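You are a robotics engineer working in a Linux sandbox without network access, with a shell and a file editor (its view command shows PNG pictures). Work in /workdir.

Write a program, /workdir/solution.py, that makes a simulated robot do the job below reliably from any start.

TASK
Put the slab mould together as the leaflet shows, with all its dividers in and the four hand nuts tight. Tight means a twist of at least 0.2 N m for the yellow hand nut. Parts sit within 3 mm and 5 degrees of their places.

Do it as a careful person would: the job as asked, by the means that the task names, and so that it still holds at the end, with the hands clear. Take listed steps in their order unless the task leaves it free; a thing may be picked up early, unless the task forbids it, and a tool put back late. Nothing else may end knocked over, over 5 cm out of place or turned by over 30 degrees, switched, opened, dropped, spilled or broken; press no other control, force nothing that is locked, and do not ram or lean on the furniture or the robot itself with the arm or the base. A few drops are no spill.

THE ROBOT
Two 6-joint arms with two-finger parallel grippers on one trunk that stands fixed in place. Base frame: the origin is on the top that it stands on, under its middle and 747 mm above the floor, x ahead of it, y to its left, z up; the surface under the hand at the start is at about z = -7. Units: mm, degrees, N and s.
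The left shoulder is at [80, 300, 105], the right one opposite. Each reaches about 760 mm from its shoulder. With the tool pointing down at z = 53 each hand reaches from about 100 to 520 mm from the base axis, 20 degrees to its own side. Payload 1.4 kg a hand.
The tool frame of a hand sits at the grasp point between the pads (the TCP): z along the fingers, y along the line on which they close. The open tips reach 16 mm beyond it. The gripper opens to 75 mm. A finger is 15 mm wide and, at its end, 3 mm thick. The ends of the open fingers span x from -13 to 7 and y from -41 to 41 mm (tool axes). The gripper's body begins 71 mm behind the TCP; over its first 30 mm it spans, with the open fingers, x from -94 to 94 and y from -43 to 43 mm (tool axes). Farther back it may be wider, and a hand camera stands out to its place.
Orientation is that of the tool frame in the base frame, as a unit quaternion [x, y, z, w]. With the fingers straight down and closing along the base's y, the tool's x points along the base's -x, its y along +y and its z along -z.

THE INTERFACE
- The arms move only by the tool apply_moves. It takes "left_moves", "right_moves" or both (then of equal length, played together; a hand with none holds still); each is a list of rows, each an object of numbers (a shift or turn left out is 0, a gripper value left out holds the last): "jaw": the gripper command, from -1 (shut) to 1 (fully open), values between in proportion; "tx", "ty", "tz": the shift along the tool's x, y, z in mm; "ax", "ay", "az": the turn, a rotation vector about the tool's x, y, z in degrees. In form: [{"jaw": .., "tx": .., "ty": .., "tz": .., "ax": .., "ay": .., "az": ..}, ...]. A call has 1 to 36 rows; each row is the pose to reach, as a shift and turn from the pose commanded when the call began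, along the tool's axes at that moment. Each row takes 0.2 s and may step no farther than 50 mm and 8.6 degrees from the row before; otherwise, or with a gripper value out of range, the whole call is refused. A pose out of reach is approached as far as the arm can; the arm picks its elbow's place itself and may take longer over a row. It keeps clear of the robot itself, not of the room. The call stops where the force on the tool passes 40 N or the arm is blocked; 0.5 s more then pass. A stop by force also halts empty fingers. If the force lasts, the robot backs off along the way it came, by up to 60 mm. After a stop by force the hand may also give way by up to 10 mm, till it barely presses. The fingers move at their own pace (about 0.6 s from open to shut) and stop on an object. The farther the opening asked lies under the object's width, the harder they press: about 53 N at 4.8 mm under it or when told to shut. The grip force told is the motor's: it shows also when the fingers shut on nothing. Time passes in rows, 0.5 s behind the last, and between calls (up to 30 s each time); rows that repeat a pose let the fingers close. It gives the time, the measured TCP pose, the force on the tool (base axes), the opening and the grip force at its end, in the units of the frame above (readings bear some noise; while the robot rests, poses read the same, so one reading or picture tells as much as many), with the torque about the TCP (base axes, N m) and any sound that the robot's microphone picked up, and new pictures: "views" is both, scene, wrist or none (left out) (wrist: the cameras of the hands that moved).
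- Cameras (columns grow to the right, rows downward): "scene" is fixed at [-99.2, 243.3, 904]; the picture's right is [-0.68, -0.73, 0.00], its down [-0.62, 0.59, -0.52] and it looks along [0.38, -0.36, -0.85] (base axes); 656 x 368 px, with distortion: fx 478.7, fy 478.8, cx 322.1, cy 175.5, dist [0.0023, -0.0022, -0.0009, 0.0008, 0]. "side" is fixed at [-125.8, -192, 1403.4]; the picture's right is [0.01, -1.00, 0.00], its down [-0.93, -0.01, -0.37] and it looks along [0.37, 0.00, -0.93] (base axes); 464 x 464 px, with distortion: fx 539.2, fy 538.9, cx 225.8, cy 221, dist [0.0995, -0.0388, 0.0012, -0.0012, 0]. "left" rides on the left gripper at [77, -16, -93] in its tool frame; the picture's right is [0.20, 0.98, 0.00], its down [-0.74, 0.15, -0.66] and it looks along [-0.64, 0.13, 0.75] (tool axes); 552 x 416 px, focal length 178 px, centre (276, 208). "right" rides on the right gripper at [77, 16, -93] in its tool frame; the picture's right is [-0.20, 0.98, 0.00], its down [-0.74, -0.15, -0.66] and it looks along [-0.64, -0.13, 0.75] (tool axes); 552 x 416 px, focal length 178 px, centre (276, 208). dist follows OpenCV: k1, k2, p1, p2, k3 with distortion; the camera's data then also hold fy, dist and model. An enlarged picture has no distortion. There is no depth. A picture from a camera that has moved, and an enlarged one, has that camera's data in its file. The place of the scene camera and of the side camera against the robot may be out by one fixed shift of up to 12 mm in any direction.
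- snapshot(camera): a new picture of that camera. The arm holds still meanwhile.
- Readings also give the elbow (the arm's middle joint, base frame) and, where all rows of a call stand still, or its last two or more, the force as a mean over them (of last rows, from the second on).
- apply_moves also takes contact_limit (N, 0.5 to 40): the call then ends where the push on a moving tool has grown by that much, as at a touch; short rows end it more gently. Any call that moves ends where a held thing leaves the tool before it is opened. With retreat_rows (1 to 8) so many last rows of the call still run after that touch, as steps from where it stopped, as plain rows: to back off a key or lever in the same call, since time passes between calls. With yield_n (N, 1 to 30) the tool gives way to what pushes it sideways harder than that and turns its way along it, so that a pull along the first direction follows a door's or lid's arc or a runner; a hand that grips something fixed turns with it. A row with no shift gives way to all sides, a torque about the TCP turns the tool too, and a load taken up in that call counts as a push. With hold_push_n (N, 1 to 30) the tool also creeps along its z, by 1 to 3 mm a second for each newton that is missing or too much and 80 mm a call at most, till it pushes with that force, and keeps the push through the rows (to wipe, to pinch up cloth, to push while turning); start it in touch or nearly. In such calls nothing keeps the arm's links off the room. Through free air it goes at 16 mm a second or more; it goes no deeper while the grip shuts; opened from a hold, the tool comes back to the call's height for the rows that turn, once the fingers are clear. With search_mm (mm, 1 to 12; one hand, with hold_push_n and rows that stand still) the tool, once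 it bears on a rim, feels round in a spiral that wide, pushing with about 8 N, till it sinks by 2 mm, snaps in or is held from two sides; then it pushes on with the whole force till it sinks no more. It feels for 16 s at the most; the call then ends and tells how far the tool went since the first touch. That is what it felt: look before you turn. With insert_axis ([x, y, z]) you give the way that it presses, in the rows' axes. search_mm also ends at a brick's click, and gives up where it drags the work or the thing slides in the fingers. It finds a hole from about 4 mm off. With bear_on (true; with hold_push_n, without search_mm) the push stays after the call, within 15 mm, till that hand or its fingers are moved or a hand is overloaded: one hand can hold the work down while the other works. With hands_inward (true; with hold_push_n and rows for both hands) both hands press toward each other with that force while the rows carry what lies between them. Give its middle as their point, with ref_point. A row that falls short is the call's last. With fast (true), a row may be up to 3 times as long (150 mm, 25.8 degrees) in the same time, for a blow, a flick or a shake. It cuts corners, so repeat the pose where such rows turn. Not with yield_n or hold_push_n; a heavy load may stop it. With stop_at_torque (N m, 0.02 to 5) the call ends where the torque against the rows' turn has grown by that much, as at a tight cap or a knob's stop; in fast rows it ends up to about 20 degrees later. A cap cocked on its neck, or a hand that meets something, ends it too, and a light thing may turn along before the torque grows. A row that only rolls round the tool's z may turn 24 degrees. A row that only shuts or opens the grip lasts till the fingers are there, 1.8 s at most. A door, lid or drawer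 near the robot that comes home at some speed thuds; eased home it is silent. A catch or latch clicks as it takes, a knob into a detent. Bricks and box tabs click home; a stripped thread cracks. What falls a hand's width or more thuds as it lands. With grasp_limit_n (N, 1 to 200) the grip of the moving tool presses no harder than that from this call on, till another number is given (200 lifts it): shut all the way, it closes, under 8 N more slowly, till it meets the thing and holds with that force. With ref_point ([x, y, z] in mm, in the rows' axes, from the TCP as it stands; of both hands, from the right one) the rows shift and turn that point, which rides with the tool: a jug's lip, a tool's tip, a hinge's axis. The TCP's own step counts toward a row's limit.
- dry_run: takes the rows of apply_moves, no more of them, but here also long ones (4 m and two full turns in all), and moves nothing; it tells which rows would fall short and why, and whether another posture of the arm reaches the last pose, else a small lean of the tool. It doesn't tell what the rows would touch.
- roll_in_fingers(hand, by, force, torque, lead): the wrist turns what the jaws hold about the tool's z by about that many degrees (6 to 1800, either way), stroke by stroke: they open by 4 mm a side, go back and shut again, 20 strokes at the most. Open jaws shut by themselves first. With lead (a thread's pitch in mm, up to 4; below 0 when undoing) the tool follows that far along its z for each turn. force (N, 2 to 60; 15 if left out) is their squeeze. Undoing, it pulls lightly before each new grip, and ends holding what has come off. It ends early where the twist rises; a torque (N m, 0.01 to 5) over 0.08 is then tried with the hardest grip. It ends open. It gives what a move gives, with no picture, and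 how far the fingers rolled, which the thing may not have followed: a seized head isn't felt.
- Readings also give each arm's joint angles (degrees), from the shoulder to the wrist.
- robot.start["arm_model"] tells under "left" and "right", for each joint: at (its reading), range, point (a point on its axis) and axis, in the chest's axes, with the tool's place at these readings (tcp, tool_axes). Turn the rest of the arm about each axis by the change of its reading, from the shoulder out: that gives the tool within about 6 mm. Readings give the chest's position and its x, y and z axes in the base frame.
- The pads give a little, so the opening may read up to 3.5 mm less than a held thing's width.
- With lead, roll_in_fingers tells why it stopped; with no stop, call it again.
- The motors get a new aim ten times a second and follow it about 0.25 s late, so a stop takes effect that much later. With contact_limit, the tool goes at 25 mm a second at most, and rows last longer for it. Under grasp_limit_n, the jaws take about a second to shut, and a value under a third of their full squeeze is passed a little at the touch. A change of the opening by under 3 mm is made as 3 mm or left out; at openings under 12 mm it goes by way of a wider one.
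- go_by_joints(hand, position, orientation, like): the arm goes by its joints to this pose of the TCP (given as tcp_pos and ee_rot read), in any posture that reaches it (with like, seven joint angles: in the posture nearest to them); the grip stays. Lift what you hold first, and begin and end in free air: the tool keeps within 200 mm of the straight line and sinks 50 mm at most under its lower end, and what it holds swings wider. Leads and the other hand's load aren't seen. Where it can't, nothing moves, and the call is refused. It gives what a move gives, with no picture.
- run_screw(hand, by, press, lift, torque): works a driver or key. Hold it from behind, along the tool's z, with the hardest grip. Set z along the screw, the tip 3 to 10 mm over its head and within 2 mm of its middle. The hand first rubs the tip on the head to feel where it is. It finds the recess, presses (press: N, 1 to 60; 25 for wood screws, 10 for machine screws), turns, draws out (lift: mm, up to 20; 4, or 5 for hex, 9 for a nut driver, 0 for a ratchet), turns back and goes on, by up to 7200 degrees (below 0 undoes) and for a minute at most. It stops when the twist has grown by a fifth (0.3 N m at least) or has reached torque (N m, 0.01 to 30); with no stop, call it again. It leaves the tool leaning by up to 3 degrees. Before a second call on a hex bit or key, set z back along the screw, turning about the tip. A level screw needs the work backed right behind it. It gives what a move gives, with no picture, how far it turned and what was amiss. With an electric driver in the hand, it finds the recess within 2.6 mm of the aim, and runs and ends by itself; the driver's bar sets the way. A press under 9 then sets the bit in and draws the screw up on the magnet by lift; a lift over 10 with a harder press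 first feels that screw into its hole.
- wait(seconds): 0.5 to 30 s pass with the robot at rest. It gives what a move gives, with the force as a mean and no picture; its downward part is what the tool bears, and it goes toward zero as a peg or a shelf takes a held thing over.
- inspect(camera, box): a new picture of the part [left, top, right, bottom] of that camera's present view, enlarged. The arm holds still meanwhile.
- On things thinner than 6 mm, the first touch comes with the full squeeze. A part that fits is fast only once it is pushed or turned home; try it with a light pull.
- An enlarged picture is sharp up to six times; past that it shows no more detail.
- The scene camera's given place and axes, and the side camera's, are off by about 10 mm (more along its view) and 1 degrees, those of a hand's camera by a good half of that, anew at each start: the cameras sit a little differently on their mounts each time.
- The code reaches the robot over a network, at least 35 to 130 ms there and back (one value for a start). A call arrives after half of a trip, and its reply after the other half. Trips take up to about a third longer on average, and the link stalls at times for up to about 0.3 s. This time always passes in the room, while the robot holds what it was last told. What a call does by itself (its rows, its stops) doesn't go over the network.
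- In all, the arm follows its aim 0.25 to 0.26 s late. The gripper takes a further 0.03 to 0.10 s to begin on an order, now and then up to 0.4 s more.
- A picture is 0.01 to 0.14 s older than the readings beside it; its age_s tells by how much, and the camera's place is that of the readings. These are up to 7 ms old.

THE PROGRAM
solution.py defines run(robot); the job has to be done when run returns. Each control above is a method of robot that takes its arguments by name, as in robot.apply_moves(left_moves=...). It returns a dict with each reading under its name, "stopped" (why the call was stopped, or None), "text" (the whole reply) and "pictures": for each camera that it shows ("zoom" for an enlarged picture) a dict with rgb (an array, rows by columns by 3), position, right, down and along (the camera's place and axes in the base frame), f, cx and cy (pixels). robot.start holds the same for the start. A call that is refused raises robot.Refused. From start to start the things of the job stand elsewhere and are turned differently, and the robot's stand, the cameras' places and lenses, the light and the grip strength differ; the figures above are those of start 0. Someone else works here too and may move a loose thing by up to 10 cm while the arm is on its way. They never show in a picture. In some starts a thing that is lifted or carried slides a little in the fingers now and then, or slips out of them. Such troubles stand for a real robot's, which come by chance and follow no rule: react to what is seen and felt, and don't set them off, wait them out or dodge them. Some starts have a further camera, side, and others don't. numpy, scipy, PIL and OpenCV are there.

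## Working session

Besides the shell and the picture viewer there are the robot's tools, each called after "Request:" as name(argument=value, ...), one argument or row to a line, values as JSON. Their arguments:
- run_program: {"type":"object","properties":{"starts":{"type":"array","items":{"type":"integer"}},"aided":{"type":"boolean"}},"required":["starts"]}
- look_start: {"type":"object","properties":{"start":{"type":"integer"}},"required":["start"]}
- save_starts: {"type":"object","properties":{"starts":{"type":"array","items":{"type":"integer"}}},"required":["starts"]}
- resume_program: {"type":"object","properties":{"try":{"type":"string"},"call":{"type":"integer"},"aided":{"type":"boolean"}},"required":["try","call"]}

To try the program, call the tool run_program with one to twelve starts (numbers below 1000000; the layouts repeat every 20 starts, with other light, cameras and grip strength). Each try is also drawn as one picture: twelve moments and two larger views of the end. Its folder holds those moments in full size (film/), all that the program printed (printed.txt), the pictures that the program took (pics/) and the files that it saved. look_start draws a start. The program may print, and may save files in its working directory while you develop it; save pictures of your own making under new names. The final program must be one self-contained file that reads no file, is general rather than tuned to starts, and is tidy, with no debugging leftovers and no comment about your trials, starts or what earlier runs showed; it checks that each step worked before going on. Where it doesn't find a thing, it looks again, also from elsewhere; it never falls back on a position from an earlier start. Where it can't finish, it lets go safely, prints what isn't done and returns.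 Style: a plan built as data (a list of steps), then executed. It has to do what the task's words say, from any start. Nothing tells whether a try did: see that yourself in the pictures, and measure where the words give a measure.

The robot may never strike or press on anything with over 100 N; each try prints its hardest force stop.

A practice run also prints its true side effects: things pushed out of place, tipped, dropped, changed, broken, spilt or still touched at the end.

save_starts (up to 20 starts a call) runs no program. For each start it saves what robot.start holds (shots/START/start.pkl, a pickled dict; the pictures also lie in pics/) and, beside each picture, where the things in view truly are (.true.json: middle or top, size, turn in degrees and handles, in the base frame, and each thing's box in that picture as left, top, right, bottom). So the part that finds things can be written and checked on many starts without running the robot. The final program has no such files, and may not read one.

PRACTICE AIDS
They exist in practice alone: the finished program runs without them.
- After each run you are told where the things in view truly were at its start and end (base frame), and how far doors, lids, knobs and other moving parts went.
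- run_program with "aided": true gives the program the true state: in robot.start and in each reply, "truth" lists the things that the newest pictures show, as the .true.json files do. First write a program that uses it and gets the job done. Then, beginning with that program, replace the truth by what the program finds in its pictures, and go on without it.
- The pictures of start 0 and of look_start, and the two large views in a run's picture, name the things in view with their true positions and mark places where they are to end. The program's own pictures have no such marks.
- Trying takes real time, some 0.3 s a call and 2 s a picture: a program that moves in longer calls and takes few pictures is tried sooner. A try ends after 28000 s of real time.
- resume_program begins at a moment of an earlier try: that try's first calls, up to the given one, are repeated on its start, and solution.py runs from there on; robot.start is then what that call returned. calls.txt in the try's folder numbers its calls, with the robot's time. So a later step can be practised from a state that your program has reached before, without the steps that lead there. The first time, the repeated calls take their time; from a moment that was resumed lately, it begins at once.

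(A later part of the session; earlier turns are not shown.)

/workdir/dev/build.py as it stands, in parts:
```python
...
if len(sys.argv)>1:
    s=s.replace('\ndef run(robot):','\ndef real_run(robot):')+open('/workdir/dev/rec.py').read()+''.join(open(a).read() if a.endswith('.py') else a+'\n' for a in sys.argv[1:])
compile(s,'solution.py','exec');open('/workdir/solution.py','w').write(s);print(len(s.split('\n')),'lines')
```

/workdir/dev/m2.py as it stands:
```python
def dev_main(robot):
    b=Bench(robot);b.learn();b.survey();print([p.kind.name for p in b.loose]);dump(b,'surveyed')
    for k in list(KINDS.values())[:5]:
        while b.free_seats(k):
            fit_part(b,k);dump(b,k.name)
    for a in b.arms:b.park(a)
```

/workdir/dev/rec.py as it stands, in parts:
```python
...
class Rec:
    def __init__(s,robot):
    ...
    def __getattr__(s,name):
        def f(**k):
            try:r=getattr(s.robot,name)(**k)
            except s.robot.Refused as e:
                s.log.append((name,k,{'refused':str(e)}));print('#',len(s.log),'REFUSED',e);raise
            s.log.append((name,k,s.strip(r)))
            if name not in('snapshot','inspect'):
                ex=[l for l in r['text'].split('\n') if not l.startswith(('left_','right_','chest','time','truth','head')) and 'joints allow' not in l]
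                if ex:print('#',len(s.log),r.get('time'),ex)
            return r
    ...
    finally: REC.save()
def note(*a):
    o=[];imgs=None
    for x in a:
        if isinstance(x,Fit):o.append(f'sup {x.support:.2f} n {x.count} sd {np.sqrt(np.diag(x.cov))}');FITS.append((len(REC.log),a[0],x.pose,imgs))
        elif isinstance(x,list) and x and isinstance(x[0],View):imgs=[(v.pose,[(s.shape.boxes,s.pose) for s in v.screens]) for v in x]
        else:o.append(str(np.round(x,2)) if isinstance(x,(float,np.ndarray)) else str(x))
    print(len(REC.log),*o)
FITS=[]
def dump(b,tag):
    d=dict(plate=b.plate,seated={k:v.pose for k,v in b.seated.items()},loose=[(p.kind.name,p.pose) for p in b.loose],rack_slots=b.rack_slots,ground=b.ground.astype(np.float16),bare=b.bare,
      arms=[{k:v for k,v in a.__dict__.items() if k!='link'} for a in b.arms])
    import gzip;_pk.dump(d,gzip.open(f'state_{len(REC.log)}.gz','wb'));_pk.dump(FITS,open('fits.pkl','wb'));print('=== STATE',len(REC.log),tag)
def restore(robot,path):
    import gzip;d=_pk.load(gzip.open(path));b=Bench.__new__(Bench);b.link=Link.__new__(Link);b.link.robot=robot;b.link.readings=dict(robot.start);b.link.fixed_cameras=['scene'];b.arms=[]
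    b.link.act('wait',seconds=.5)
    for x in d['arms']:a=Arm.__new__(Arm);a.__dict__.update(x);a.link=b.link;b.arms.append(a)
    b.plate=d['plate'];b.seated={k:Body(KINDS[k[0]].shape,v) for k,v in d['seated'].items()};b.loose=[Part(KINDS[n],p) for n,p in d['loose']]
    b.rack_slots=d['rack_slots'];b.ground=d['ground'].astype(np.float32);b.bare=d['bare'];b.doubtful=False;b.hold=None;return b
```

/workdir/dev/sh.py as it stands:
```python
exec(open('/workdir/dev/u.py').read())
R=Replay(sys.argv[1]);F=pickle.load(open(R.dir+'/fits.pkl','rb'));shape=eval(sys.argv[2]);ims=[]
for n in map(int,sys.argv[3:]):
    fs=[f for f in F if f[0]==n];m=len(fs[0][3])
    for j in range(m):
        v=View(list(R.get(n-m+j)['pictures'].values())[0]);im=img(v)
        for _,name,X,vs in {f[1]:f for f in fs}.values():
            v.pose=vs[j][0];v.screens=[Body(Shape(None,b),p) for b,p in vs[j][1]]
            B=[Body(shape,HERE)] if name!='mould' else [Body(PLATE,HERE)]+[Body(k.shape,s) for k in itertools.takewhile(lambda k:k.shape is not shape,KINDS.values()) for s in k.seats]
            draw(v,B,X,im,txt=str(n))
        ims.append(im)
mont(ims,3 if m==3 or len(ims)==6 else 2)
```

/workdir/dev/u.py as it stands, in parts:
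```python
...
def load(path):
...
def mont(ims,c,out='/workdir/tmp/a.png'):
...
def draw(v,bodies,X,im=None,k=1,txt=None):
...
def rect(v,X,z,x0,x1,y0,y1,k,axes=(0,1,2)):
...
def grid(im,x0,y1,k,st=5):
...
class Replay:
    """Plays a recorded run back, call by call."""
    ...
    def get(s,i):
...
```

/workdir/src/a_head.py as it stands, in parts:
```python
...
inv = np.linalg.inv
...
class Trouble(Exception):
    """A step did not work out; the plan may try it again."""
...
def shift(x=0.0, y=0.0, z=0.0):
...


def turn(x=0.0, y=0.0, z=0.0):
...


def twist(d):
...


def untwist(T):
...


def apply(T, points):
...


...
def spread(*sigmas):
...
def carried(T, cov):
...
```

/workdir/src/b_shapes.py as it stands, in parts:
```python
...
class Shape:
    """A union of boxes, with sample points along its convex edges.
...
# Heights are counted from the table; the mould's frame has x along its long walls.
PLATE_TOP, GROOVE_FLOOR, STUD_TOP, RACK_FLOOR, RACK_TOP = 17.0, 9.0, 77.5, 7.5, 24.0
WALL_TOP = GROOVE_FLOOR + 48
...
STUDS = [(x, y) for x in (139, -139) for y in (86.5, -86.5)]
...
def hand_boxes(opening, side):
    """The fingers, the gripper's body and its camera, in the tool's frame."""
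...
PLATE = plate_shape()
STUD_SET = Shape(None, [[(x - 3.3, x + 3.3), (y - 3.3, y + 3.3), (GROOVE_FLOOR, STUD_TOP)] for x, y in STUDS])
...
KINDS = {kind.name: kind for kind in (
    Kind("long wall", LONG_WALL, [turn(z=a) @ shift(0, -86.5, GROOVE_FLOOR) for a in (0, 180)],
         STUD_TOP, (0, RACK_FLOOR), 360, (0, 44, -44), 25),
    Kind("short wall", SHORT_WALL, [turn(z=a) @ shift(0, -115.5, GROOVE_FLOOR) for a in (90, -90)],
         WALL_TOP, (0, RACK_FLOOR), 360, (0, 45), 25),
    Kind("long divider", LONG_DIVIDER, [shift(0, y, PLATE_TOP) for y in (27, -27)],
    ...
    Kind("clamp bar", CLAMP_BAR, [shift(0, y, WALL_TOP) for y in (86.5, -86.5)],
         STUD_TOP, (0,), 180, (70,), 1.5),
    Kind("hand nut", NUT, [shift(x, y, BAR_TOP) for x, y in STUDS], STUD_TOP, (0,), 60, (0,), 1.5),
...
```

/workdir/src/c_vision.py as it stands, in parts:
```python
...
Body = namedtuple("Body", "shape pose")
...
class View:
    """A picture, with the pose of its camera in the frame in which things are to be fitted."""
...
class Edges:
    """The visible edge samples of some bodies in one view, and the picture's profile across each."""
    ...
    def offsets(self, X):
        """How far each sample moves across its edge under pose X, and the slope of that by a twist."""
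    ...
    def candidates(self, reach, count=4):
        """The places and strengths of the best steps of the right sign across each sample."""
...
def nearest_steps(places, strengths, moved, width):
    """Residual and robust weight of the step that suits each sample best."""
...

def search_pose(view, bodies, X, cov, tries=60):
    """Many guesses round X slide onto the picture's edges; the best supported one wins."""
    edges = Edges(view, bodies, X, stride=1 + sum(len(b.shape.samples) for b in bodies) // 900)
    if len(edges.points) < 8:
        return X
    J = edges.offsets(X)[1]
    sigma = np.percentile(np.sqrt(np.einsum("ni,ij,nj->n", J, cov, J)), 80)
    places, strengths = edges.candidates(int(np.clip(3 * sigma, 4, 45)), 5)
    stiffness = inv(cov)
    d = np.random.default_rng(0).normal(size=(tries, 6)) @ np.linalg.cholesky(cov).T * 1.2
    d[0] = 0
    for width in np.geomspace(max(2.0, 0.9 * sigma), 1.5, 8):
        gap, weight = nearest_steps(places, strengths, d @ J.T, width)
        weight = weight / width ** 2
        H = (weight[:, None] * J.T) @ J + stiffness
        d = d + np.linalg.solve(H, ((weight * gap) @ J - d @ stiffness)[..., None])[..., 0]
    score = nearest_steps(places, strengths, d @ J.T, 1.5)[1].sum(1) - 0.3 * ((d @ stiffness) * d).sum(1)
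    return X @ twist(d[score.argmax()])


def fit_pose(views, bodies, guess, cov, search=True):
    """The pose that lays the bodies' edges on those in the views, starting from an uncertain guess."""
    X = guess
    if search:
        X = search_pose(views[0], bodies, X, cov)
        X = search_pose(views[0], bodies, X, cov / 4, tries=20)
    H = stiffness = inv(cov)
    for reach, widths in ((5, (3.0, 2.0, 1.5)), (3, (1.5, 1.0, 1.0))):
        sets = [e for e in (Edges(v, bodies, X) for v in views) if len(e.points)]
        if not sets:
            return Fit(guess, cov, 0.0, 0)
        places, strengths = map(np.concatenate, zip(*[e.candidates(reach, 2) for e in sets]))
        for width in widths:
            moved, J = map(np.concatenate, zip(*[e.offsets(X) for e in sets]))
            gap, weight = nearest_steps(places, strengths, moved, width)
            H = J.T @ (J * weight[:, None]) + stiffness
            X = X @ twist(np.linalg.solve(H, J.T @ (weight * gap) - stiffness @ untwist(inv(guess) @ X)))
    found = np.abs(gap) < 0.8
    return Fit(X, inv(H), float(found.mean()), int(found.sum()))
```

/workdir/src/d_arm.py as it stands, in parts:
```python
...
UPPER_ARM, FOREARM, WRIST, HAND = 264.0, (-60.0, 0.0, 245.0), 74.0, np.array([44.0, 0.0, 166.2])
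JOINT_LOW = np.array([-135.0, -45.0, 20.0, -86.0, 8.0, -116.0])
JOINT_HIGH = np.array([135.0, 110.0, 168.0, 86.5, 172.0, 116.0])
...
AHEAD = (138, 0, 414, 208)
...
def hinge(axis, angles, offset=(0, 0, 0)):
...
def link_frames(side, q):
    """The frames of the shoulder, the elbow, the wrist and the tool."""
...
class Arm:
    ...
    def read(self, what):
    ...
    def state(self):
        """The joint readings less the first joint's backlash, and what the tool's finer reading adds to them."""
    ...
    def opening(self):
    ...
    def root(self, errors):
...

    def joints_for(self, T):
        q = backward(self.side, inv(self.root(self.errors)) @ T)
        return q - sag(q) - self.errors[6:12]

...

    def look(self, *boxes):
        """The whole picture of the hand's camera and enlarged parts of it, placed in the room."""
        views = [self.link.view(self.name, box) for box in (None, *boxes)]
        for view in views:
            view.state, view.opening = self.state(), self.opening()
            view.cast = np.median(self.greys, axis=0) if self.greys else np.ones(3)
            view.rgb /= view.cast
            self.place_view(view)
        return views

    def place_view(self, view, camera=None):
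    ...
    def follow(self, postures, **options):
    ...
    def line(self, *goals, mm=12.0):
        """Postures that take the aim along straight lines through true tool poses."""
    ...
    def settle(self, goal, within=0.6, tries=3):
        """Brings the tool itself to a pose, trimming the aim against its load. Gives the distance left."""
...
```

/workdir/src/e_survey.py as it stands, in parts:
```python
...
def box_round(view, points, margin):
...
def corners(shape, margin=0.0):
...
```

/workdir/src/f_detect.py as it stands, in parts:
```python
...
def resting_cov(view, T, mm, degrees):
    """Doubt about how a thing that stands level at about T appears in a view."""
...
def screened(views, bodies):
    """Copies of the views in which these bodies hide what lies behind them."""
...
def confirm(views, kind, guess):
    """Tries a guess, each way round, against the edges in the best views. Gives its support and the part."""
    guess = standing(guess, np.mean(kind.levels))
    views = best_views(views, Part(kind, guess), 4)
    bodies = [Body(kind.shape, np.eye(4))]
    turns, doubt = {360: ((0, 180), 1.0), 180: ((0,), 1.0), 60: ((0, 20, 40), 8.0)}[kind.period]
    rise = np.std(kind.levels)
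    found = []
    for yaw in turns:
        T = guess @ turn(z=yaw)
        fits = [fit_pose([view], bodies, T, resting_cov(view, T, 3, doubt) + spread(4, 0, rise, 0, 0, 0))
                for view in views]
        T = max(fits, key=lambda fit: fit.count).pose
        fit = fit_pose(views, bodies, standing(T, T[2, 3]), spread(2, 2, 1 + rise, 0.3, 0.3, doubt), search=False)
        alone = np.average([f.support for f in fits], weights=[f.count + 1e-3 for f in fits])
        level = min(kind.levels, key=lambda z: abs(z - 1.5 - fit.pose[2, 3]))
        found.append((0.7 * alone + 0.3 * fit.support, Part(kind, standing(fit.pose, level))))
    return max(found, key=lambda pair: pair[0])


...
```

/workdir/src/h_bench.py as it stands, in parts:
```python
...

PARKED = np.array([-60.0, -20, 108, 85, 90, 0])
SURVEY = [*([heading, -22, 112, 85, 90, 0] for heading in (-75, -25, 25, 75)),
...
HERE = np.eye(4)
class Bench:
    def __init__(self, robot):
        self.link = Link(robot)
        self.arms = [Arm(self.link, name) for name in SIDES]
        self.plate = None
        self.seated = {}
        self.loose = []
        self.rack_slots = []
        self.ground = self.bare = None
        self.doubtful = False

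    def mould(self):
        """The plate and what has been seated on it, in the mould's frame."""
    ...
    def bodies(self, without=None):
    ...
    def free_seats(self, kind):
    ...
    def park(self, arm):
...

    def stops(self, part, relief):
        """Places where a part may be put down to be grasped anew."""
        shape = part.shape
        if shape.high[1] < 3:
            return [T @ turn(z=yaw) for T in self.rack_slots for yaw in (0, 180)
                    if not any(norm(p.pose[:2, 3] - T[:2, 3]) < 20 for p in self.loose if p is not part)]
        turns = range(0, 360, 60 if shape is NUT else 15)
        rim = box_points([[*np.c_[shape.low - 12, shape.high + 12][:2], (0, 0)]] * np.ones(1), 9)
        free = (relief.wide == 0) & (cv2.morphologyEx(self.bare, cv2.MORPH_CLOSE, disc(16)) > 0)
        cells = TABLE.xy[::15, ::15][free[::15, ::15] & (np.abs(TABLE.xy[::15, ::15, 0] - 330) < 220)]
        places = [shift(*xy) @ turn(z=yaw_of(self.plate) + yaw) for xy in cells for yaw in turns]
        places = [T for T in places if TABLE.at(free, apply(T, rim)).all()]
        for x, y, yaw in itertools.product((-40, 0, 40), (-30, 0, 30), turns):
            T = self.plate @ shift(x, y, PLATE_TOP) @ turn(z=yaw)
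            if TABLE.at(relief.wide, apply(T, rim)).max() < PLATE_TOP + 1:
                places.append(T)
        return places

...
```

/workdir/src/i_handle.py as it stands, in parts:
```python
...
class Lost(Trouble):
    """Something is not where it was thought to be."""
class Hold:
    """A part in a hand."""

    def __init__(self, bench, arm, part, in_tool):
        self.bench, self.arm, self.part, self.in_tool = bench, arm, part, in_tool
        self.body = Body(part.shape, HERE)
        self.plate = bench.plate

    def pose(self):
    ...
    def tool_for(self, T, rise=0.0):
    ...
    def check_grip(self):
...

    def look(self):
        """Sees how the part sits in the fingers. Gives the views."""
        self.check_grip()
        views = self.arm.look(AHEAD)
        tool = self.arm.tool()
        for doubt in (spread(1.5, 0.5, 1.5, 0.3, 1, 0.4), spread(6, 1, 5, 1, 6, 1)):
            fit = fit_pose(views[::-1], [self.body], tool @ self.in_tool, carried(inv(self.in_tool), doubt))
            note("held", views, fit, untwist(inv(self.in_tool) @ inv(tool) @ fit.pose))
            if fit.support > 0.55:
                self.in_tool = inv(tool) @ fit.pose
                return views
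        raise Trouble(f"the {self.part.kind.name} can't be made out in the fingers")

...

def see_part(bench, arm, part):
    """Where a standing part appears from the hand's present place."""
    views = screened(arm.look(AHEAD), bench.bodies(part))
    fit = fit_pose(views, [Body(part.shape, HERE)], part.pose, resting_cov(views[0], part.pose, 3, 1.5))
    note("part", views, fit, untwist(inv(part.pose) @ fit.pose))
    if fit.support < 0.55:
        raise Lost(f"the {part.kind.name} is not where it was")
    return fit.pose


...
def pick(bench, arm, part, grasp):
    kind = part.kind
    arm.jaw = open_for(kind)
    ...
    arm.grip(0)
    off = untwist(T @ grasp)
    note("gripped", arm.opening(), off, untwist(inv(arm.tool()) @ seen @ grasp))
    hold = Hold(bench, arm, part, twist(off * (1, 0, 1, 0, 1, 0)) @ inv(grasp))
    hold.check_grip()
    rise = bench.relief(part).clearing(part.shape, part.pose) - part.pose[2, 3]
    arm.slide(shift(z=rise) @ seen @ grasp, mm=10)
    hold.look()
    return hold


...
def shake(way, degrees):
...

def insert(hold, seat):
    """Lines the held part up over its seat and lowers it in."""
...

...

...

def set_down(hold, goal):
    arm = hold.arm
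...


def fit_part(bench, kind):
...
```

View /workdir/tmp/a.png

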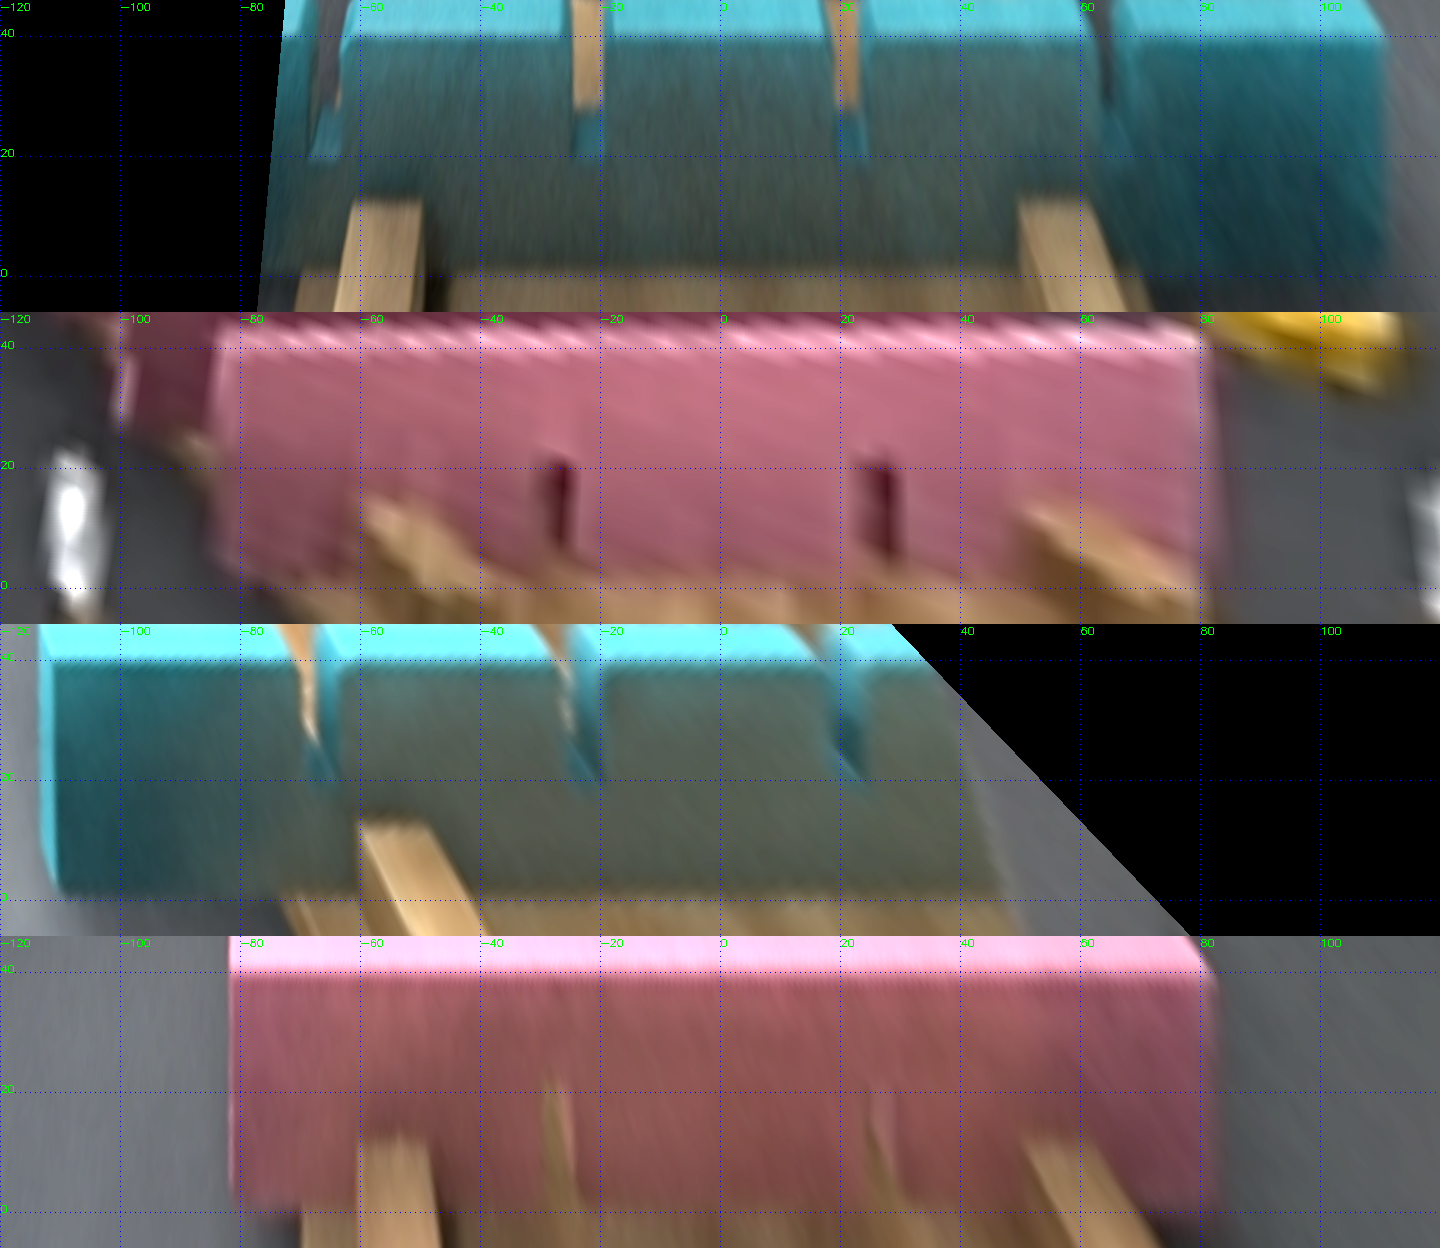

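```bash
cd /workdir && python3 - <<'EOF'
import re
def sub(f,a,b,n=1):
    s=open(f).read();assert a in s,(f,a);open(f,'w').write(s.replace(a,b) if n==0 else s.replace(a,b,n))
sub('src/b_shapes.py','17.0, 9.0, 77.5, 7.5, 24.0','17.0, 12.0, 82.0, 7.5, 24.0')
sub('src/b_shapes.py','STUD_TOP, (0,), 180, (70,), 1.5)','STUD_TOP, (0,), 180, (0, 35, -35, 70, -70), 1.5)')
s=open('src/c_vision.py').read()
a=s.index('def search_pose');b=s.index('    H = stiffness = inv(cov)')
s=s[:a]+'''def search_pose(views, bodies, X, cov, tries=60):
    """Many guesses round X slide onto the pictures' edges; the best supported one wins."""
    found = []
    for view in views:
        edges = Edges(view, bodies, X, stride=1 + sum(len(b.shape.samples) for b in bodies) // 900)
        if len(edges.points) >= 8:
            J = edges.offsets(X)[1]
            sigma = np.percentile(np.sqrt(np.einsum("ni,ij,nj->n", J, cov, J)), 80)
            found.append((J, np.full(len(J), sigma), *edges.candidates(int(np.clip(3 * sigma, 4, 45)), 5)))
    if not found:
        return X
    J, sigmas, places, strengths = map(np.concatenate, zip(*found))
    stiffness = inv(cov)
    d = np.random.default_rng(0).normal(size=(tries, 6)) @ np.linalg.cholesky(cov).T * 1.2
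    d[0] = 0
    for width in np.geomspace(np.maximum(2.0, 0.9 * sigmas), 1.5, 8):
        gap, weight = nearest_steps(places, strengths, d @ J.T, width[:, None])
        weight = weight / width ** 2
        H = (weight[:, None] * J.T) @ J + stiffness
        d = d + np.linalg.solve(H, ((weight * gap) @ J - d @ stiffness)[..., None])[..., 0]
    score = nearest_steps(places, strengths, d @ J.T, 1.5)[1].sum(1) - 0.3 * ((d @ stiffness) * d).sum(1)
    return X @ twist(d[score.argmax()])


def fit_pose(views, bodies, guess, cov, search=1):
    """The pose that lays the bodies' edges on those in the views, starting from an uncertain guess.

    The rough search for it uses so many of the first views.
    """
    X = guess
    if search:
        X = search_pose(views[:search], bodies, X, cov)
        X = search_pose(views[:search], bodies, X, cov / 4, tries=20)
'''+s[b:]
open('src/c_vision.py','w').write(s)
for f in ('src/e_survey.py','src/f_detect.py'):sub(f,'search=False','search=0',0)
sub('src/h_bench.py','[-60.0, -20, 108, 85, 90, 0]','[-60.0, -20, 108, 85, 90, -100]')
sub('src/d_arm.py','''    def joints_for(self, T):''','''    def bodies(self):
        """Blocks that stand for the arm where it is now."""
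        frames = link_frames(self.side, self.state()[:6] + self.errors[6:12])
        return [*(Body(shape, self.root(self.errors) @ frame) for shape, frame in zip(LINKS, frames)),
                Body(Shape(None, hand_boxes(self.opening(), self.side) + (-1, 1)), self.tool())]

    def joints_for(self, T):''')
sub('src/d_arm.py','''JOINT_LOW =''','''LINKS = [Shape(None, [box]) for box in ([(-38, 38), (-45, 45), (-40, 300)], [(-95, 30), (-40, 40), (-35, 280)],
                                        [(-42, 42), (-42, 42), (-35, 115)])]
JOINT_LOW =''')
sub('src/h_bench.py','''    def stops(self, part, relief):''','''    def onlookers(self, arm, plate, screens):
        """Close views from the fixed cameras and the other hand, placed so that the mould shows at this pose."""
        other, = (a for a in self.arms if a is not arm)
        scope = apply(self.plate, np.r_[corners(PLATE), corners(STUD_SET) + (0, 0, 50)])
        views = []
        for camera in (*self.link.fixed_cameras, other.name):
            wide = other.look()[0] if camera == other.name else self.link.view(camera)
            box = box_round(wide, scope, 6)
            if (box[2:] - box[:2]).min() < 20:
                continue
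            if camera == other.name:
                view = other.view(box)
                cov = resting_cov(view, self.plate, 2, 0.5)
            else:
                view = self.link.view(camera, box)
                view.screens = other.bodies()
                view.pose = self.camera_shifts.get(camera, HERE) @ view.pose
                doubt = 0.3 if camera in self.camera_shifts else 1.0
                cov = carried(inv(self.plate) @ view.pose, spread(12, 12, 18, 1, 1, 1) * doubt ** 2)
            hidden, = screened([view], [*arm.bodies(), *screens, Body(STUD_SET, self.plate)])
            fit = fit_pose([hidden], self.mould(), self.plate, cov)
            note("mould:" + camera, [hidden], self.mould(), fit, untwist(inv(self.plate) @ fit.pose))
            if fit.support > 0.5 and fit.count > 200:
                self.camera_shifts[camera] = self.plate @ inv(fit.pose) @ self.camera_shifts.get(camera, HERE)
                view.pose = plate @ inv(fit.pose) @ view.pose
                views += screened([view], arm.bodies())
        return views

    def stops(self, part, relief):''')
sub('src/h_bench.py','''        self.doubtful = False

    def mould''','''        self.camera_shifts = {}
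        self.doubtful = False

    def mould''')
sub('src/d_arm.py','''    def look(self, *boxes):
        """The whole picture of the hand's camera and enlarged parts of it, placed in the room."""
        views = [self.link.view(self.name, box) for box in (None, *boxes)]
        for view in views:
            view.state, view.opening = self.state(), self.opening()
            view.cast = np.median(self.greys, axis=0) if self.greys else np.ones(3)
            view.rgb /= view.cast
            self.place_view(view)
        return views
''','''    def view(self, box=None):
        """A picture of the hand's camera, placed in the room."""
        view = self.link.view(self.name, box)
        view.state, view.opening = self.state(), self.opening()
        view.cast = np.median(self.greys, axis=0) if self.greys else np.ones(3)
        view.rgb /= view.cast
        self.place_view(view)
        return view

    def look(self, *boxes):
        return [self.view(box) for box in (None, *boxes)]
''')
s=open('src/i_handle.py').read()
a=s.index('    def look(self):');b=s.index('def see_part')
s=s[:a]+'''    def sight(self):
        """Sees the held part and the mould in the same pictures, so that the arm's errors drop out."""
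        self.check_grip()
        bench, tool, held = self.bench, self.arm.tool(), Body(self.part.shape, self.pose())
        views = self.arm.look(AHEAD)
        self.plate = see_mould(bench, screened(views, [held])).pose
        views = screened(views + bench.onlookers(self.arm, self.plate, [held]),
                         [Body(b.shape, self.plate @ b.pose) for b in bench.mould()])
        guess = clamped(self.in_tool, self.grasp)
        doubt = carried(inv(guess) @ shift(z=7), spread(3, 0.5, 3, 0.3, 4, 0.3))
        fit = fit_pose(views, [Body(held.shape, HERE)], tool @ guess, doubt, search=len(views))
        note("held", views, [Body(held.shape, HERE)], fit, untwist(inv(tool) @ fit.pose @ self.grasp))
        if fit.support < 0.45:
            raise Trouble(f"the {self.part.kind.name} can't be made out in the fingers")
        self.in_tool = inv(tool) @ fit.pose

    def ends(self, seat):
        """Where the part's two lower ends are, counted from where they belong."""
        ends = np.outer((1, -1), (self.part.shape.high[0], 0, 0))
        return apply(inv(self.plate @ seat) @ self.pose(), ends) - ends


def clamped(in_tool, grasp):
    """The nearest pose in which a part lies flat between the pads."""
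    return twist(untwist(in_tool @ grasp) * (1, 0, 1, 0, 1, 0)) @ inv(grasp)


def see_mould(bench, views):
    views = screened(views, [Body(STUD_SET, bench.plate)])
    fit = fit_pose(views, bench.mould(), bench.plate, resting_cov(views[0], bench.plate, 1.5, 0.4))
    note("mould", views, bench.mould(), fit, untwist(inv(bench.plate) @ fit.pose))
    if fit.support < 0.5:
        raise Lost("the mould is not where it was")
    return fit


'''+s[b:]
s=s.replace('''    def __init__(self, bench, arm, part, in_tool):
        self.bench, self.arm, self.part, self.in_tool = bench, arm, part, in_tool
        self.body = Body(part.shape, HERE)
''','''    def __init__(self, bench, arm, part, grasp, in_tool):
        self.bench, self.arm, self.part, self.grasp = bench, arm, part, grasp
        self.in_tool = clamped(in_tool, grasp)
''').replace('note("part", views, fit','note("part", views, [Body(part.shape, HERE)], fit').replace('''    off = untwist(T @ grasp)
    note("gripped", arm.opening(), off, untwist(inv(arm.tool()) @ seen @ grasp))
    hold = Hold(bench, arm, part, twist(off * (1, 0, 1, 0, 1, 0)) @ inv(grasp))
''','''    note("gripped", arm.opening(), untwist(T @ grasp))
    hold = Hold(bench, arm, part, grasp, T)
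''').replace('''    hold.look()
    return hold''','''    hold.check_grip()
    return hold''').replace('''    hold.look()
    arm.settle(hold.tool_for(goal, 8)''','''    hold.check_grip()
    arm.settle(hold.tool_for(goal, 8)''')
a=s.index('def insert');b=s.index('def set_down')
s=s[:a]+'''def feel_in(hold, goal, top, bottom, sway):
    """Lowers the held part from one height over its goal to another, swaying so that its ends find their way in."""
    share = np.linspace(0, 1, 30)
    fade = sway * np.minimum(1, 5 * np.minimum(share + 0.1, 1 - share))
    x, y, yaw = fade * np.sin(2 * np.pi * np.outer((3, 7, 5), share))
    yaw *= np.degrees(0.7 / hold.part.shape.high[0])
    places = hinge(2, yaw, np.c_[x, y, top + (bottom - top) * share])
    way = hold.arm.line(*(hold.tool_for(goal @ T) for T in places))
    hold.arm.follow([*shake(way, 0.3), way[-1]])


def enter(hold, seat, sway):
    """Lines the held part up over its seat and starts it in. Tells whether both its ends went in."""
    arm, mouth = hold.arm, hold.part.kind.entry - seat[2, 3]
    arm.settle(hold.tool_for(hold.plate @ seat, mouth + 5), 0.8, 2)
    hold.sight()
    note("lined up", hold.ends(seat).ravel())
    feel_in(hold, hold.plate @ seat, mouth + 2, mouth - 8, sway)
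    hold.sight()
    note("at mouth", (hold.ends(seat) - (0, 0, mouth)).ravel(), arm.read("wrist_force"))
    return hold.ends(seat)[:, 2].max() < mouth - 3.5


def push_home(hold, seat):
    """Lowers the part, shaking it gently, till it goes no deeper. Tells whether it is seated."""
    arm = hold.arm
    height = np.inf
    while height - 1.5 > (height := hold.ends(seat)[:, 2].mean()) and height > 0.5:
        way = arm.line(hold.tool_for(hold.plate @ seat, max(height - 12, -5)), mm=1.2)
        arm.follow([*shake(np.r_[way, [way[-1]] * 3], 0.35), way[-1]])
        hold.check_grip()
        note("down", hold.ends(seat).ravel(), arm.read("wrist_force"))
    hold.sight()
    note("end", hold.ends(seat).ravel())
    return np.abs(hold.ends(seat)).max() < 2.2


def insert(hold, seat):
    hold.sight()
    for sway in (0.8, 1.5, 2.2, 1.2, 3.0):
        if enter(hold, seat, sway) and (push_home(hold, seat) or push_home(hold, seat)):
            return
    raise Trouble(f"the {hold.part.kind.name} does not go into its seat")


'''+s[b:]
open('src/i_handle.py','w').write(s)

s=open('dev/rec.py').read()
a=s.index('def note');b=s.index('FITS=[]')
s=s[:a]+'''_View_init=View.__init__
def _vi(s,p):_View_init(s,p);s.call=len(REC.log)-1
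View.__init__=_vi
def _shape(sh):
    for k in ('PLATE','STUD_SET','LONG_WALL','SHORT_WALL','LONG_DIVIDER','SHORT_DIVIDER','CLAMP_BAR','NUT'):
        if globals()[k] is sh:return k
    return sh.boxes
def note(*a):
    o=[];imgs=B=None
    for x in a:
        if isinstance(x,Fit):o.append(f'sup {x.support:.2f} n {x.count}'+(f' sd {np.sqrt(np.diag(x.cov))}' if not a[0].startswith('mould') else ''));FITS.append((len(REC.log),a[0],x.pose,imgs,B))
        elif isinstance(x,list) and x and isinstance(x[0],View):imgs=[(v.call,v.pose,[(_shape(s.shape),s.pose) for s in v.screens]) for v in x]
        elif isinstance(x,list) and x and isinstance(x[0],Body):B=[(_shape(s.shape),s.pose) for s in x]
        else:o.append(str(np.round(x,2)) if isinstance(x,(float,np.ndarray)) else str(x))
    LOGF.write(' '.join([str(len(REC.log)),*o])+'\\n');LOGF.flush()
LOGF=open('notes.txt','w')
'''+s[b:]
s=s.replace("b.doubtful=False;","b.doubtful=False;b.camera_shifts=d.get('camera_shifts',{});").replace("d=dict(plate=b.plate,","d=dict(camera_shifts=b.camera_shifts,fixed=b.link.fixed_cameras,plate=b.plate,").replace("b.link.fixed_cameras=['scene']","b.link.fixed_cameras=d.get('fixed',['scene'])")
s=s.replace("print('=== STATE',len(REC.log),tag)","note('=== STATE',tag,b.link.readings['time'])")
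s=s.replace("if ex:print('#',len(s.log),r.get('time'),ex)","if ex:note('#',r.get('time'),ex)")
open('dev/rec.py','w').write(s)
open('dev/sh.py','w').write('''exec(open('/workdir/dev/u.py').read())
# sh.py RUN name:call[:viewidx,..] ...
R=Replay(sys.argv[1]);F=pickle.load(open(R.dir+'/fits.pkl','rb'));ims=[]
def body(s,p):return Body(globals()[s] if isinstance(s,str) else Shape(None,s),p)
def fit_at(name,n):
    f=[f for f in F if f[0]==n and f[1].startswith(name)][-1];V=[]
    for call,P,sc in f[3]:
        v=View(list(R.get(call)['pictures'].values())[0]);v.pose=P;v.screens=[body(*s) for s in sc];V.append(v)
    return V,[body(*b) for b in f[4]],f[2]
if len(sys.argv)>2:
  for a in sys.argv[2:]:
    name,n,*sel=a.split(':');V,B,X=fit_at(name,int(n))
    ims+=[draw(v,B,X,txt=a) for j,v in enumerate(V) if not sel or str(j) in sel[0]]
  mont(ims,3 if len(ims)>4 or len(ims)==3 else 2)
''')
open('dev/m3.py','w').write('''def dev_main(robot):
    b=restore(robot,STATE)
    for k,v in b.seated.items():v.pose[2,3]=KINDS[k[0]].seats[0][2,3]
    for k in list(KINDS.values())[:5]:
        while b.free_seats(k):
            fit_part(b,k);dump(b,k.name)
    for a in b.arms:b.park(a)
''')
EOF
python3 dev/build.py dev/m3.py "STATE='/workdir/runs/012_start14/state_288.gz'"; sed -n 286,290p runs/012_start14/calls.txt | cut -c1-200
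```

```text
1730 lines
286 415.4 s apply_moves
287 416.8 s apply_moves
288 418.2 s apply_moves
289 422.0 s apply_moves
290 422.1 s snapshot
```

Request:
resume_program(
  try="012_start14",
  call=288,
)

```text
start 14: the program ran to its end; ended at 538 s after 125 calls; force stops 0; side effects: sm long0 is still touched; picture: runs/013_start14/film.png
truly, at the start (base frame, mm): long mould wall middle [382.0, -276.0, 24.0], turned 15.0 degrees; short mould wall middle [361.0, -194.0, 24.0], turned 15.0 degrees; long mould wall middle [432.0, -219.0, 24.0], turned -165.0 degrees; short mould wall middle [350.0, -154.0, 24.0], turned 15.0 degrees; long divider middle [321.0, 445.0, 20.0], turned 7.0 degrees; long divider middle [325.0, 413.0, 20.0], turned 7.0 degrees; short divider middle [328.0, 381.0, 20.0], turned 7.0 degrees; short divider middle [332.0, 350.0, 20.0], turned 7.0 degrees; short divider middle [336.0, 318.0, 20.0], turned 7.0 degrees; short divider middle [339.0, 286.0, 20.0], turned 7.0 degrees; clamp bar middle [462.0, -438.0, -2.0], turned 179.0 degrees; clamp bar middle [462.0, -353.0, -2.0], turned -3.0 degrees; yellow hand nut middle [328.0, 531.0, -1.0], turned 177.0 degrees; yellow hand nut middle [164.0, 345.0, -1.0], turned -91.0 degrees; yellow hand nut middle [125.0, 492.0, -1.0], turned 13.0 degrees; yellow hand nut middle [502.0, 368.0, -1.0], turned -167.0 degrees
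truly, at the end (base frame, mm): long mould wall middle [392.0, 75.0, 28.0], turned 95.0 degrees; short mould wall middle [317.0, -48.0, 28.0], turned 5.0 degrees; long mould wall middle [219.0, 60.0, 28.0], turned -85.0 degrees; short mould wall middle [295.0, 183.0, 28.0], turned -175.0 degrees; long divider middle [279.0, 66.0, 32.0], turned -84.0 degrees; long divider middle [325.0, 413.0, 20.0], turned 7.0 degrees; short divider middle [328.0, 381.0, 20.0], turned 7.0 degrees; short divider middle [332.0, 350.0, 20.0], turned 7.0 degrees; short divider middle [336.0, 318.0, 20.0], turned 7.0 degrees; short divider middle [339.0, 286.0, 20.0], turned 7.0 degrees; clamp bar middle [462.0, -438.0, -2.0], turned 179.0 degrees; clamp bar middle [462.0, -353.0, -2.0], turned -3.0 degrees; yellow hand nut middle [328.0, 531.0, -1.0], turned 177.0 degrees; yellow hand nut middle [164.0, 345.0, -1.0], turned -91.0 degrees; yellow hand nut middle [125.0, 492.0, -1.0], turned 13.0 degrees; yellow hand nut middle [502.0, 368.0, -1.0], turned -167.0 degrees
Traceback (most recent call last):
  File "solution.py", line 1692, in run
    try: dev_main(REC)
         ~~~~~~~~^^^^^
  File "solution.py", line 1727, in dev_main
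    fit_part(b,k);dump(b,k.name)
    ~~~~~~~~^^^^^
  File "solution.py", line 1659, in fit_part
    insert(hold, seat)
    ~~~~~~^^^^^^^^^^^^
  File "solution.py", line 1635, in insert
    raise Trouble(f"the {hold.part.kind.name} does not go into its seat")
<run_path>.Trouble: the long divider does not go into its seat
real s 204 cpu 5 calls 125
```

```bash
cd /workdir && grep -v "mould" runs/013_start14/notes.txt | head -50; grep mould runs/013_start14/notes.txt | head -12
```

```text
1 hop long divider left [ 0.    0.   37.92  0.   -7.    0.  ] 0 [268.54  66.03  17.  ]
5 part sup 0.87 n 212 sd [0.4  0.27 0.58 0.37 0.38 0.07] [ 0.62 -0.42 -1.14 -0.14 -0.02 -0.03]
8 gripped 3.0 [-0.41  0.98  0.27  0.07 -0.19 -0.15]
16 held sup 0.75 n 442 sd [0.11 0.13 0.13 0.15 0.1  0.08] [-0.18 -0.39 -0.54 -0.15 -0.16 -0.06]
23 held sup 0.78 n 435 sd [0.11 0.14 0.16 0.15 0.12 0.08] [-0.08 -0.29 -0.1  -0.02 -0.04 -0.13]
23 lined up [-0.45 -0.83 47.44 -0.45 -1.35 48.34]
30 held sup 0.74 n 413 sd [0.12 0.15 0.17 0.16 0.14 0.09] [-0.04 -0.38  0.18  0.21 -0.21 -0.01]
30 at mouth [ 0.32 -0.67 -7.69  0.33  0.57 -8.71] [-0.3  0.3 -0.3]
31 down [-0.41 -1.01 21.85 -0.41 -0.28 21.67] [ 0.4  0.2 -0.1]
32 down [ 0.8  -2.59  8.57  0.8  -0.99  8.09] [ 1.4 -1.4  0.9]
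33 down [ 0.27 -1.17  2.73  0.27 -0.92  2.58] [-0.4 -0.4  4.7]
34 down [ 0.28 -0.79  2.83  0.28 -0.54  2.05] [-1.6  1.9  3.3]
40 held sup 0.65 n 343 sd [0.16 0.14 0.18 0.16 0.15 0.09] [ 0.09 -0.46  1.21  0.51 -0.17  0.29]
40 end [ 0.12 -0.82  2.58  0.13  0.18  1.27]
41 down [ 0.06 -0.71  2.87  0.06  0.03  1.36] [0.  0.4 4.9]
47 held sup 0.65 n 334 sd [0.16 0.15 0.21 0.17 0.17 0.1 ] [ 0.03 -0.47  1.27  0.5  -0.15  0.3 ]
47 end [ 0.18 -0.84  2.52  0.19  0.19  1.23]
55 held sup 0.74 n 424 sd [0.11 0.14 0.16 0.15 0.13 0.09] [-0.14 -0.41 -0.16  0.04  0.15 -0.02]
55 lined up [-0.25  0.69 49.22 -0.25 -0.44 50.74]
62 held sup 0.70 n 445 sd [0.11 0.12 0.11 0.15 0.08 0.07] [-0.12 -0.48 -0.2   0.16 -0.05  0.06]
62 at mouth [ 3.98  2.54  0.69  4.08  3.07 -6.02] [-1.8  1.2  1.2]
70 held sup 0.74 n 429 sd [0.11 0.14 0.15 0.15 0.12 0.08] [-0.07 -0.4  -0.17  0.05  0.15 -0.04]
70 lined up [-0.39  0.04 47.59 -0.38 -0.22 48.95]
77 held sup 0.71 n 419 sd [0.11 0.14 0.15 0.16 0.11 0.08] [-0.18 -0.6  -0.36  0.17 -0.25  0.21]
77 at mouth [-1.11  0.32 -1.05 -1.1   0.44 -3.93] [0.6 0.3 2.2]
85 held sup 0.72 n 415 sd [0.11 0.14 0.15 0.15 0.12 0.09] [-0.21 -0.55 -0.45  0.05 -0.07  0.1 ]
85 lined up [ 0.77  0.25 46.99  0.77 -0.39 47.23]
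92 held sup 0.70 n 439 sd [0.11 0.12 0.12 0.15 0.09 0.08] [-0.2  -0.45 -0.37  0.15 -0.12  0.02]
92 at mouth [-1.19  0.6  -1.47 -1.19 -0.33 -2.24] [0.3 1.  3.7]
100 held sup 0.72 n 431 sd [0.11 0.13 0.13 0.15 0.1  0.08] [-0.19 -0.52 -0.61  0.02 -0.15  0.07]
100 lined up [ 0.39 -1.33 47.02  0.39 -0.33 47.15]
107 held sup 0.72 n 425 sd [0.12 0.13 0.14 0.15 0.12 0.09] [-0.03 -0.39  0.05  0.2   0.09 -0.05]
107 at mouth [-0.59  0.02 -7.99 -0.59 -0.28 -7.4 ] [ 0.7 -0.8  0.1]
108 down [ 0.5   0.13 24.93  0.5  -0.2  24.37] [-0.3  0.  -0.2]
109 down [ 0.43  0.7  15.99  0.44  0.32 15.11] [ 0.  -0.8 -0.1]
110 down [0.24 0.64 5.22 0.24 0.17 5.18] [ 0.3 -0.9  0. ]
111 down [-0.85 -0.09  2.42 -0.85 -0.37  2.21] [ 0.2 -0.7  1.4]
112 down [-0.9   0.05  3.06 -0.89 -0.25  1.88] [0.3 0.2 3.4]
118 held sup 0.68 n 365 sd [0.15 0.13 0.15 0.16 0.13 0.09] [ 0.11 -0.48  1.09  0.54 -0.23  0.23]
118 end [-1.02 -0.2   3.32 -1.01  0.28  1.19]
119 down [-0.44 -0.18  2.71 -0.43 -0.44  1.23] [ 0.  -0.3  3.5]
125 held sup 0.66 n 360 sd [0.15 0.13 0.15 0.17 0.13 0.09] [ 0.09 -0.49  1.09  0.57 -0.15  0.24]
125 end [-0.57 -0.08  2.76 -0.56 -0.34  1.31]
12 mould sup 0.72 n 700 [ 0.4   0.37 -2.11 -0.05 -0.01  0.04]
14 mould:scene sup 0.78 n 699 [-0.31 -3.68 -4.78 -0.42 -0.04  0.02]
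16 mould:right sup 0.65 n 515 [ 8.11 -7.95 -7.1  -0.64  0.15 -0.39]
19 mould sup 0.72 n 658 [ 0.47 -0.24 -1.98 -0.03 -0.01  0.12]
21 mould:scene sup 0.79 n 720 [ 0.02  0.02  0.11 -0.02 -0.02  0.01]
23 mould:right sup 0.64 n 511 [ 6.82 -7.5  -6.75 -0.53  0.25 -0.47]
26 mould sup 0.71 n 608 [ 0.54 -0.08 -2.24  0.01  0.02  0.12]
28 mould:scene sup 0.81 n 727 [ 0.04  0.38  0.94 -0.04 -0.01  0.02]
30 mould:right sup 0.63 n 486 [ 7.09 -7.43 -6.67 -0.57  0.22 -0.42]
36 mould sup 0.71 n 461 [ 0.4   0.53 -2.82  0.13 -0.16 -0.02]
38 mould:scene sup 0.83 n 716 [ 0.02  0.02  0.42 -0.07 -0.02  0.02]
40 mould:right sup 0.73 n 527 [ 7.83 -8.01 -6.5  -1.02  0.16 -0.36]
```

```bash
cd /workdir && python3 dev/sh.py 013_start14 held:23:123 mould:23:0 mould:21 mould:19:1
```

```text
(no output)
```

View /workdir/tmp/a.png

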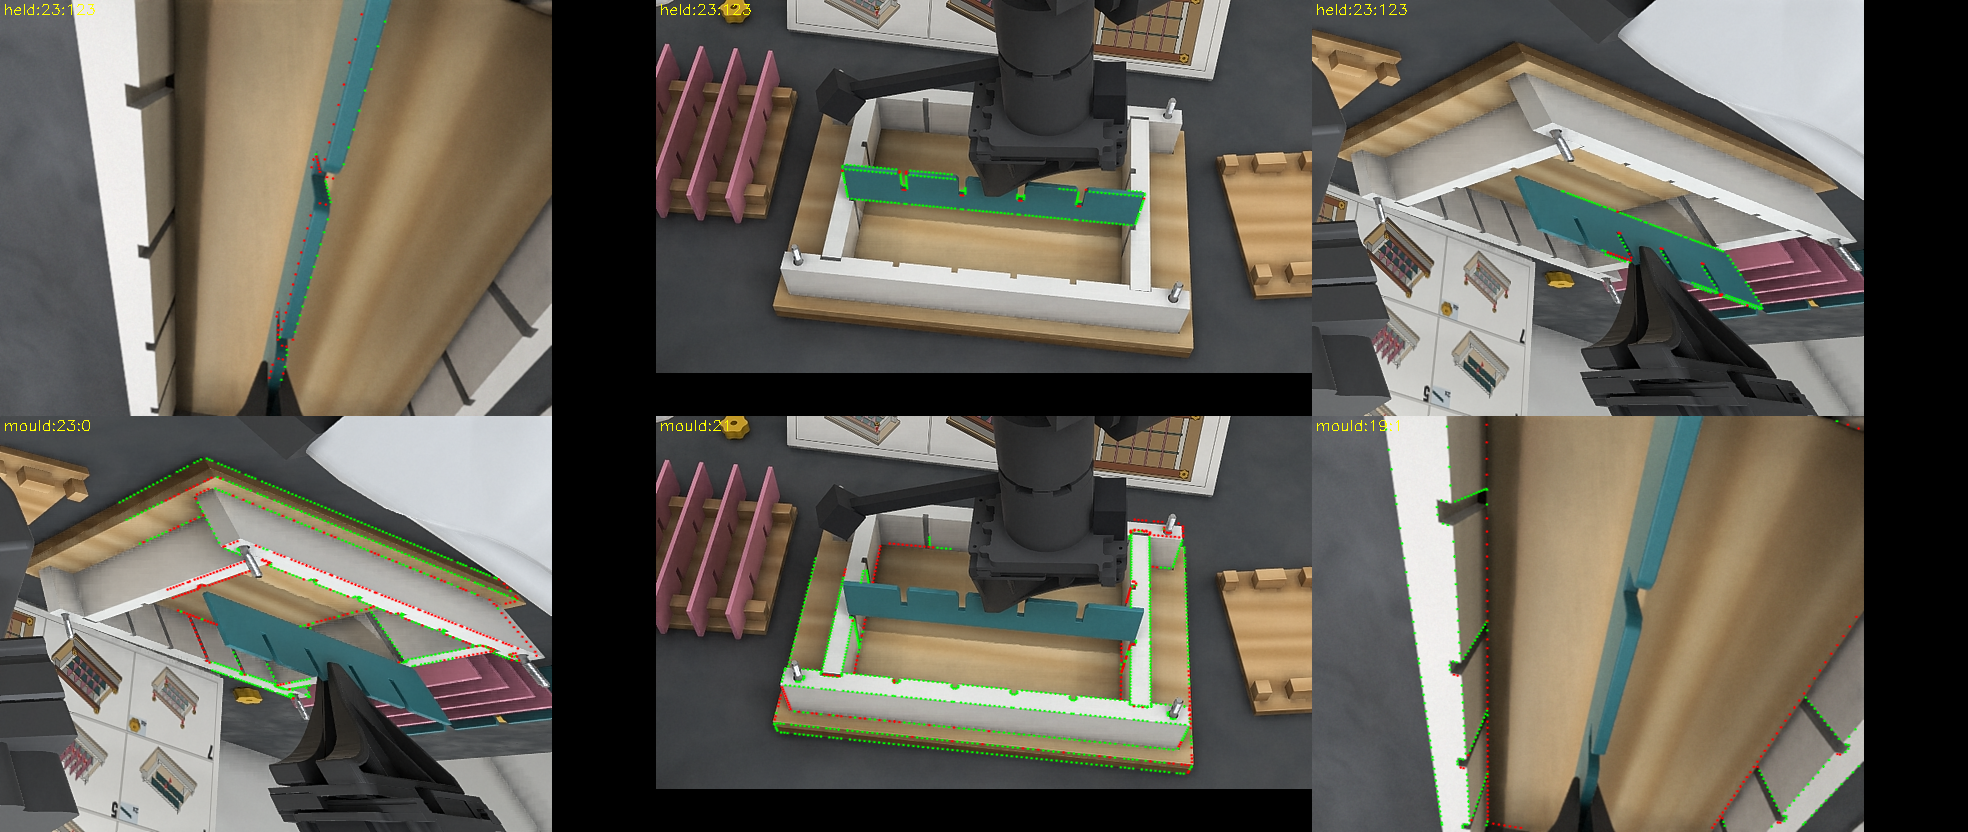

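```bash
cd /workdir && cat > dev/t.py <<'EOF'
import sys;sys.argv=['','013_start14']
exec(open('/workdir/dev/sh.py').read())
def plate(foot,top,fl=12):
    t=(fl,top)
    boxes = [[(-162, 162), (-106, 106), (foot, fl)], [(-107.5, 107.5), (-78.5, 78.5), t]]
    for s in (1, -1):
        boxes += [[(s * 123.5, s * 151.5), (-78.5, 78.5), t], [(s * 151.5, s * 162), (-94.5, 94.5), t],[(-162, 162), (s * 94.5, s * 106), t]]
    return Shape("wood", boxes)
G=[fit_at(*a) for a in (('mould:right',23),('mould:scene',21),('mould',19),('mould:right',40),('mould',36))]
for foot,top in ((0,17),(0,20),(2,20),(3,20),(4,20),(2,19),(4,21)):
    P=plate(foot,top);print(foot,top,[round(fit_pose(V,[Body(P,HERE)]+B[1:],X,spread(3,3,3,1,1,1)).support,2) for V,B,X in G])
P=plate(3,20);ims=[];Xs=[]
for V,B,X in G[:2]:
    B=[Body(P,HERE)]+B[1:];X=fit_pose(V,B,X,spread(3,3,3,1,1,1)).pose;Xs.append(X);ims.append(draw(V[0],B,X))
st=[]
for (V,B,_),X in zip(G,Xs):
    for x,y in STUDS:
        e=apply(inv(X),V[0].pose[:3,3])-(x,y,0);T=X@shift(x,y)@turn(z=np.degrees(np.arctan2(e[1],e[0]))+90)
        st.append(grid(rect(V[0],T,0,-7,7,55,90,11,(0,2,1)),-7,90,11,5))
ims+=[np.hstack(st[:4]),np.hstack(st[4:])]
mont(ims,2)
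EOF
python3 dev/t.py
```

```text
0 17 [0.67, 0.79, 0.71, 0.72, 0.71]
0 20 [0.84, 0.85, 0.75, 0.87, 0.79]
2 20 [0.91, 0.91, 0.75, 0.95, 0.79]
3 20 [0.93, 0.92, 0.75, 0.98, 0.79]
4 20 [0.9, 0.93, 0.75, 0.93, 0.79]
2 19 [0.91, 0.91, 0.79, 0.93, 0.82]
4 21 [0.9, 0.91, 0.71, 0.93, 0.72]
```

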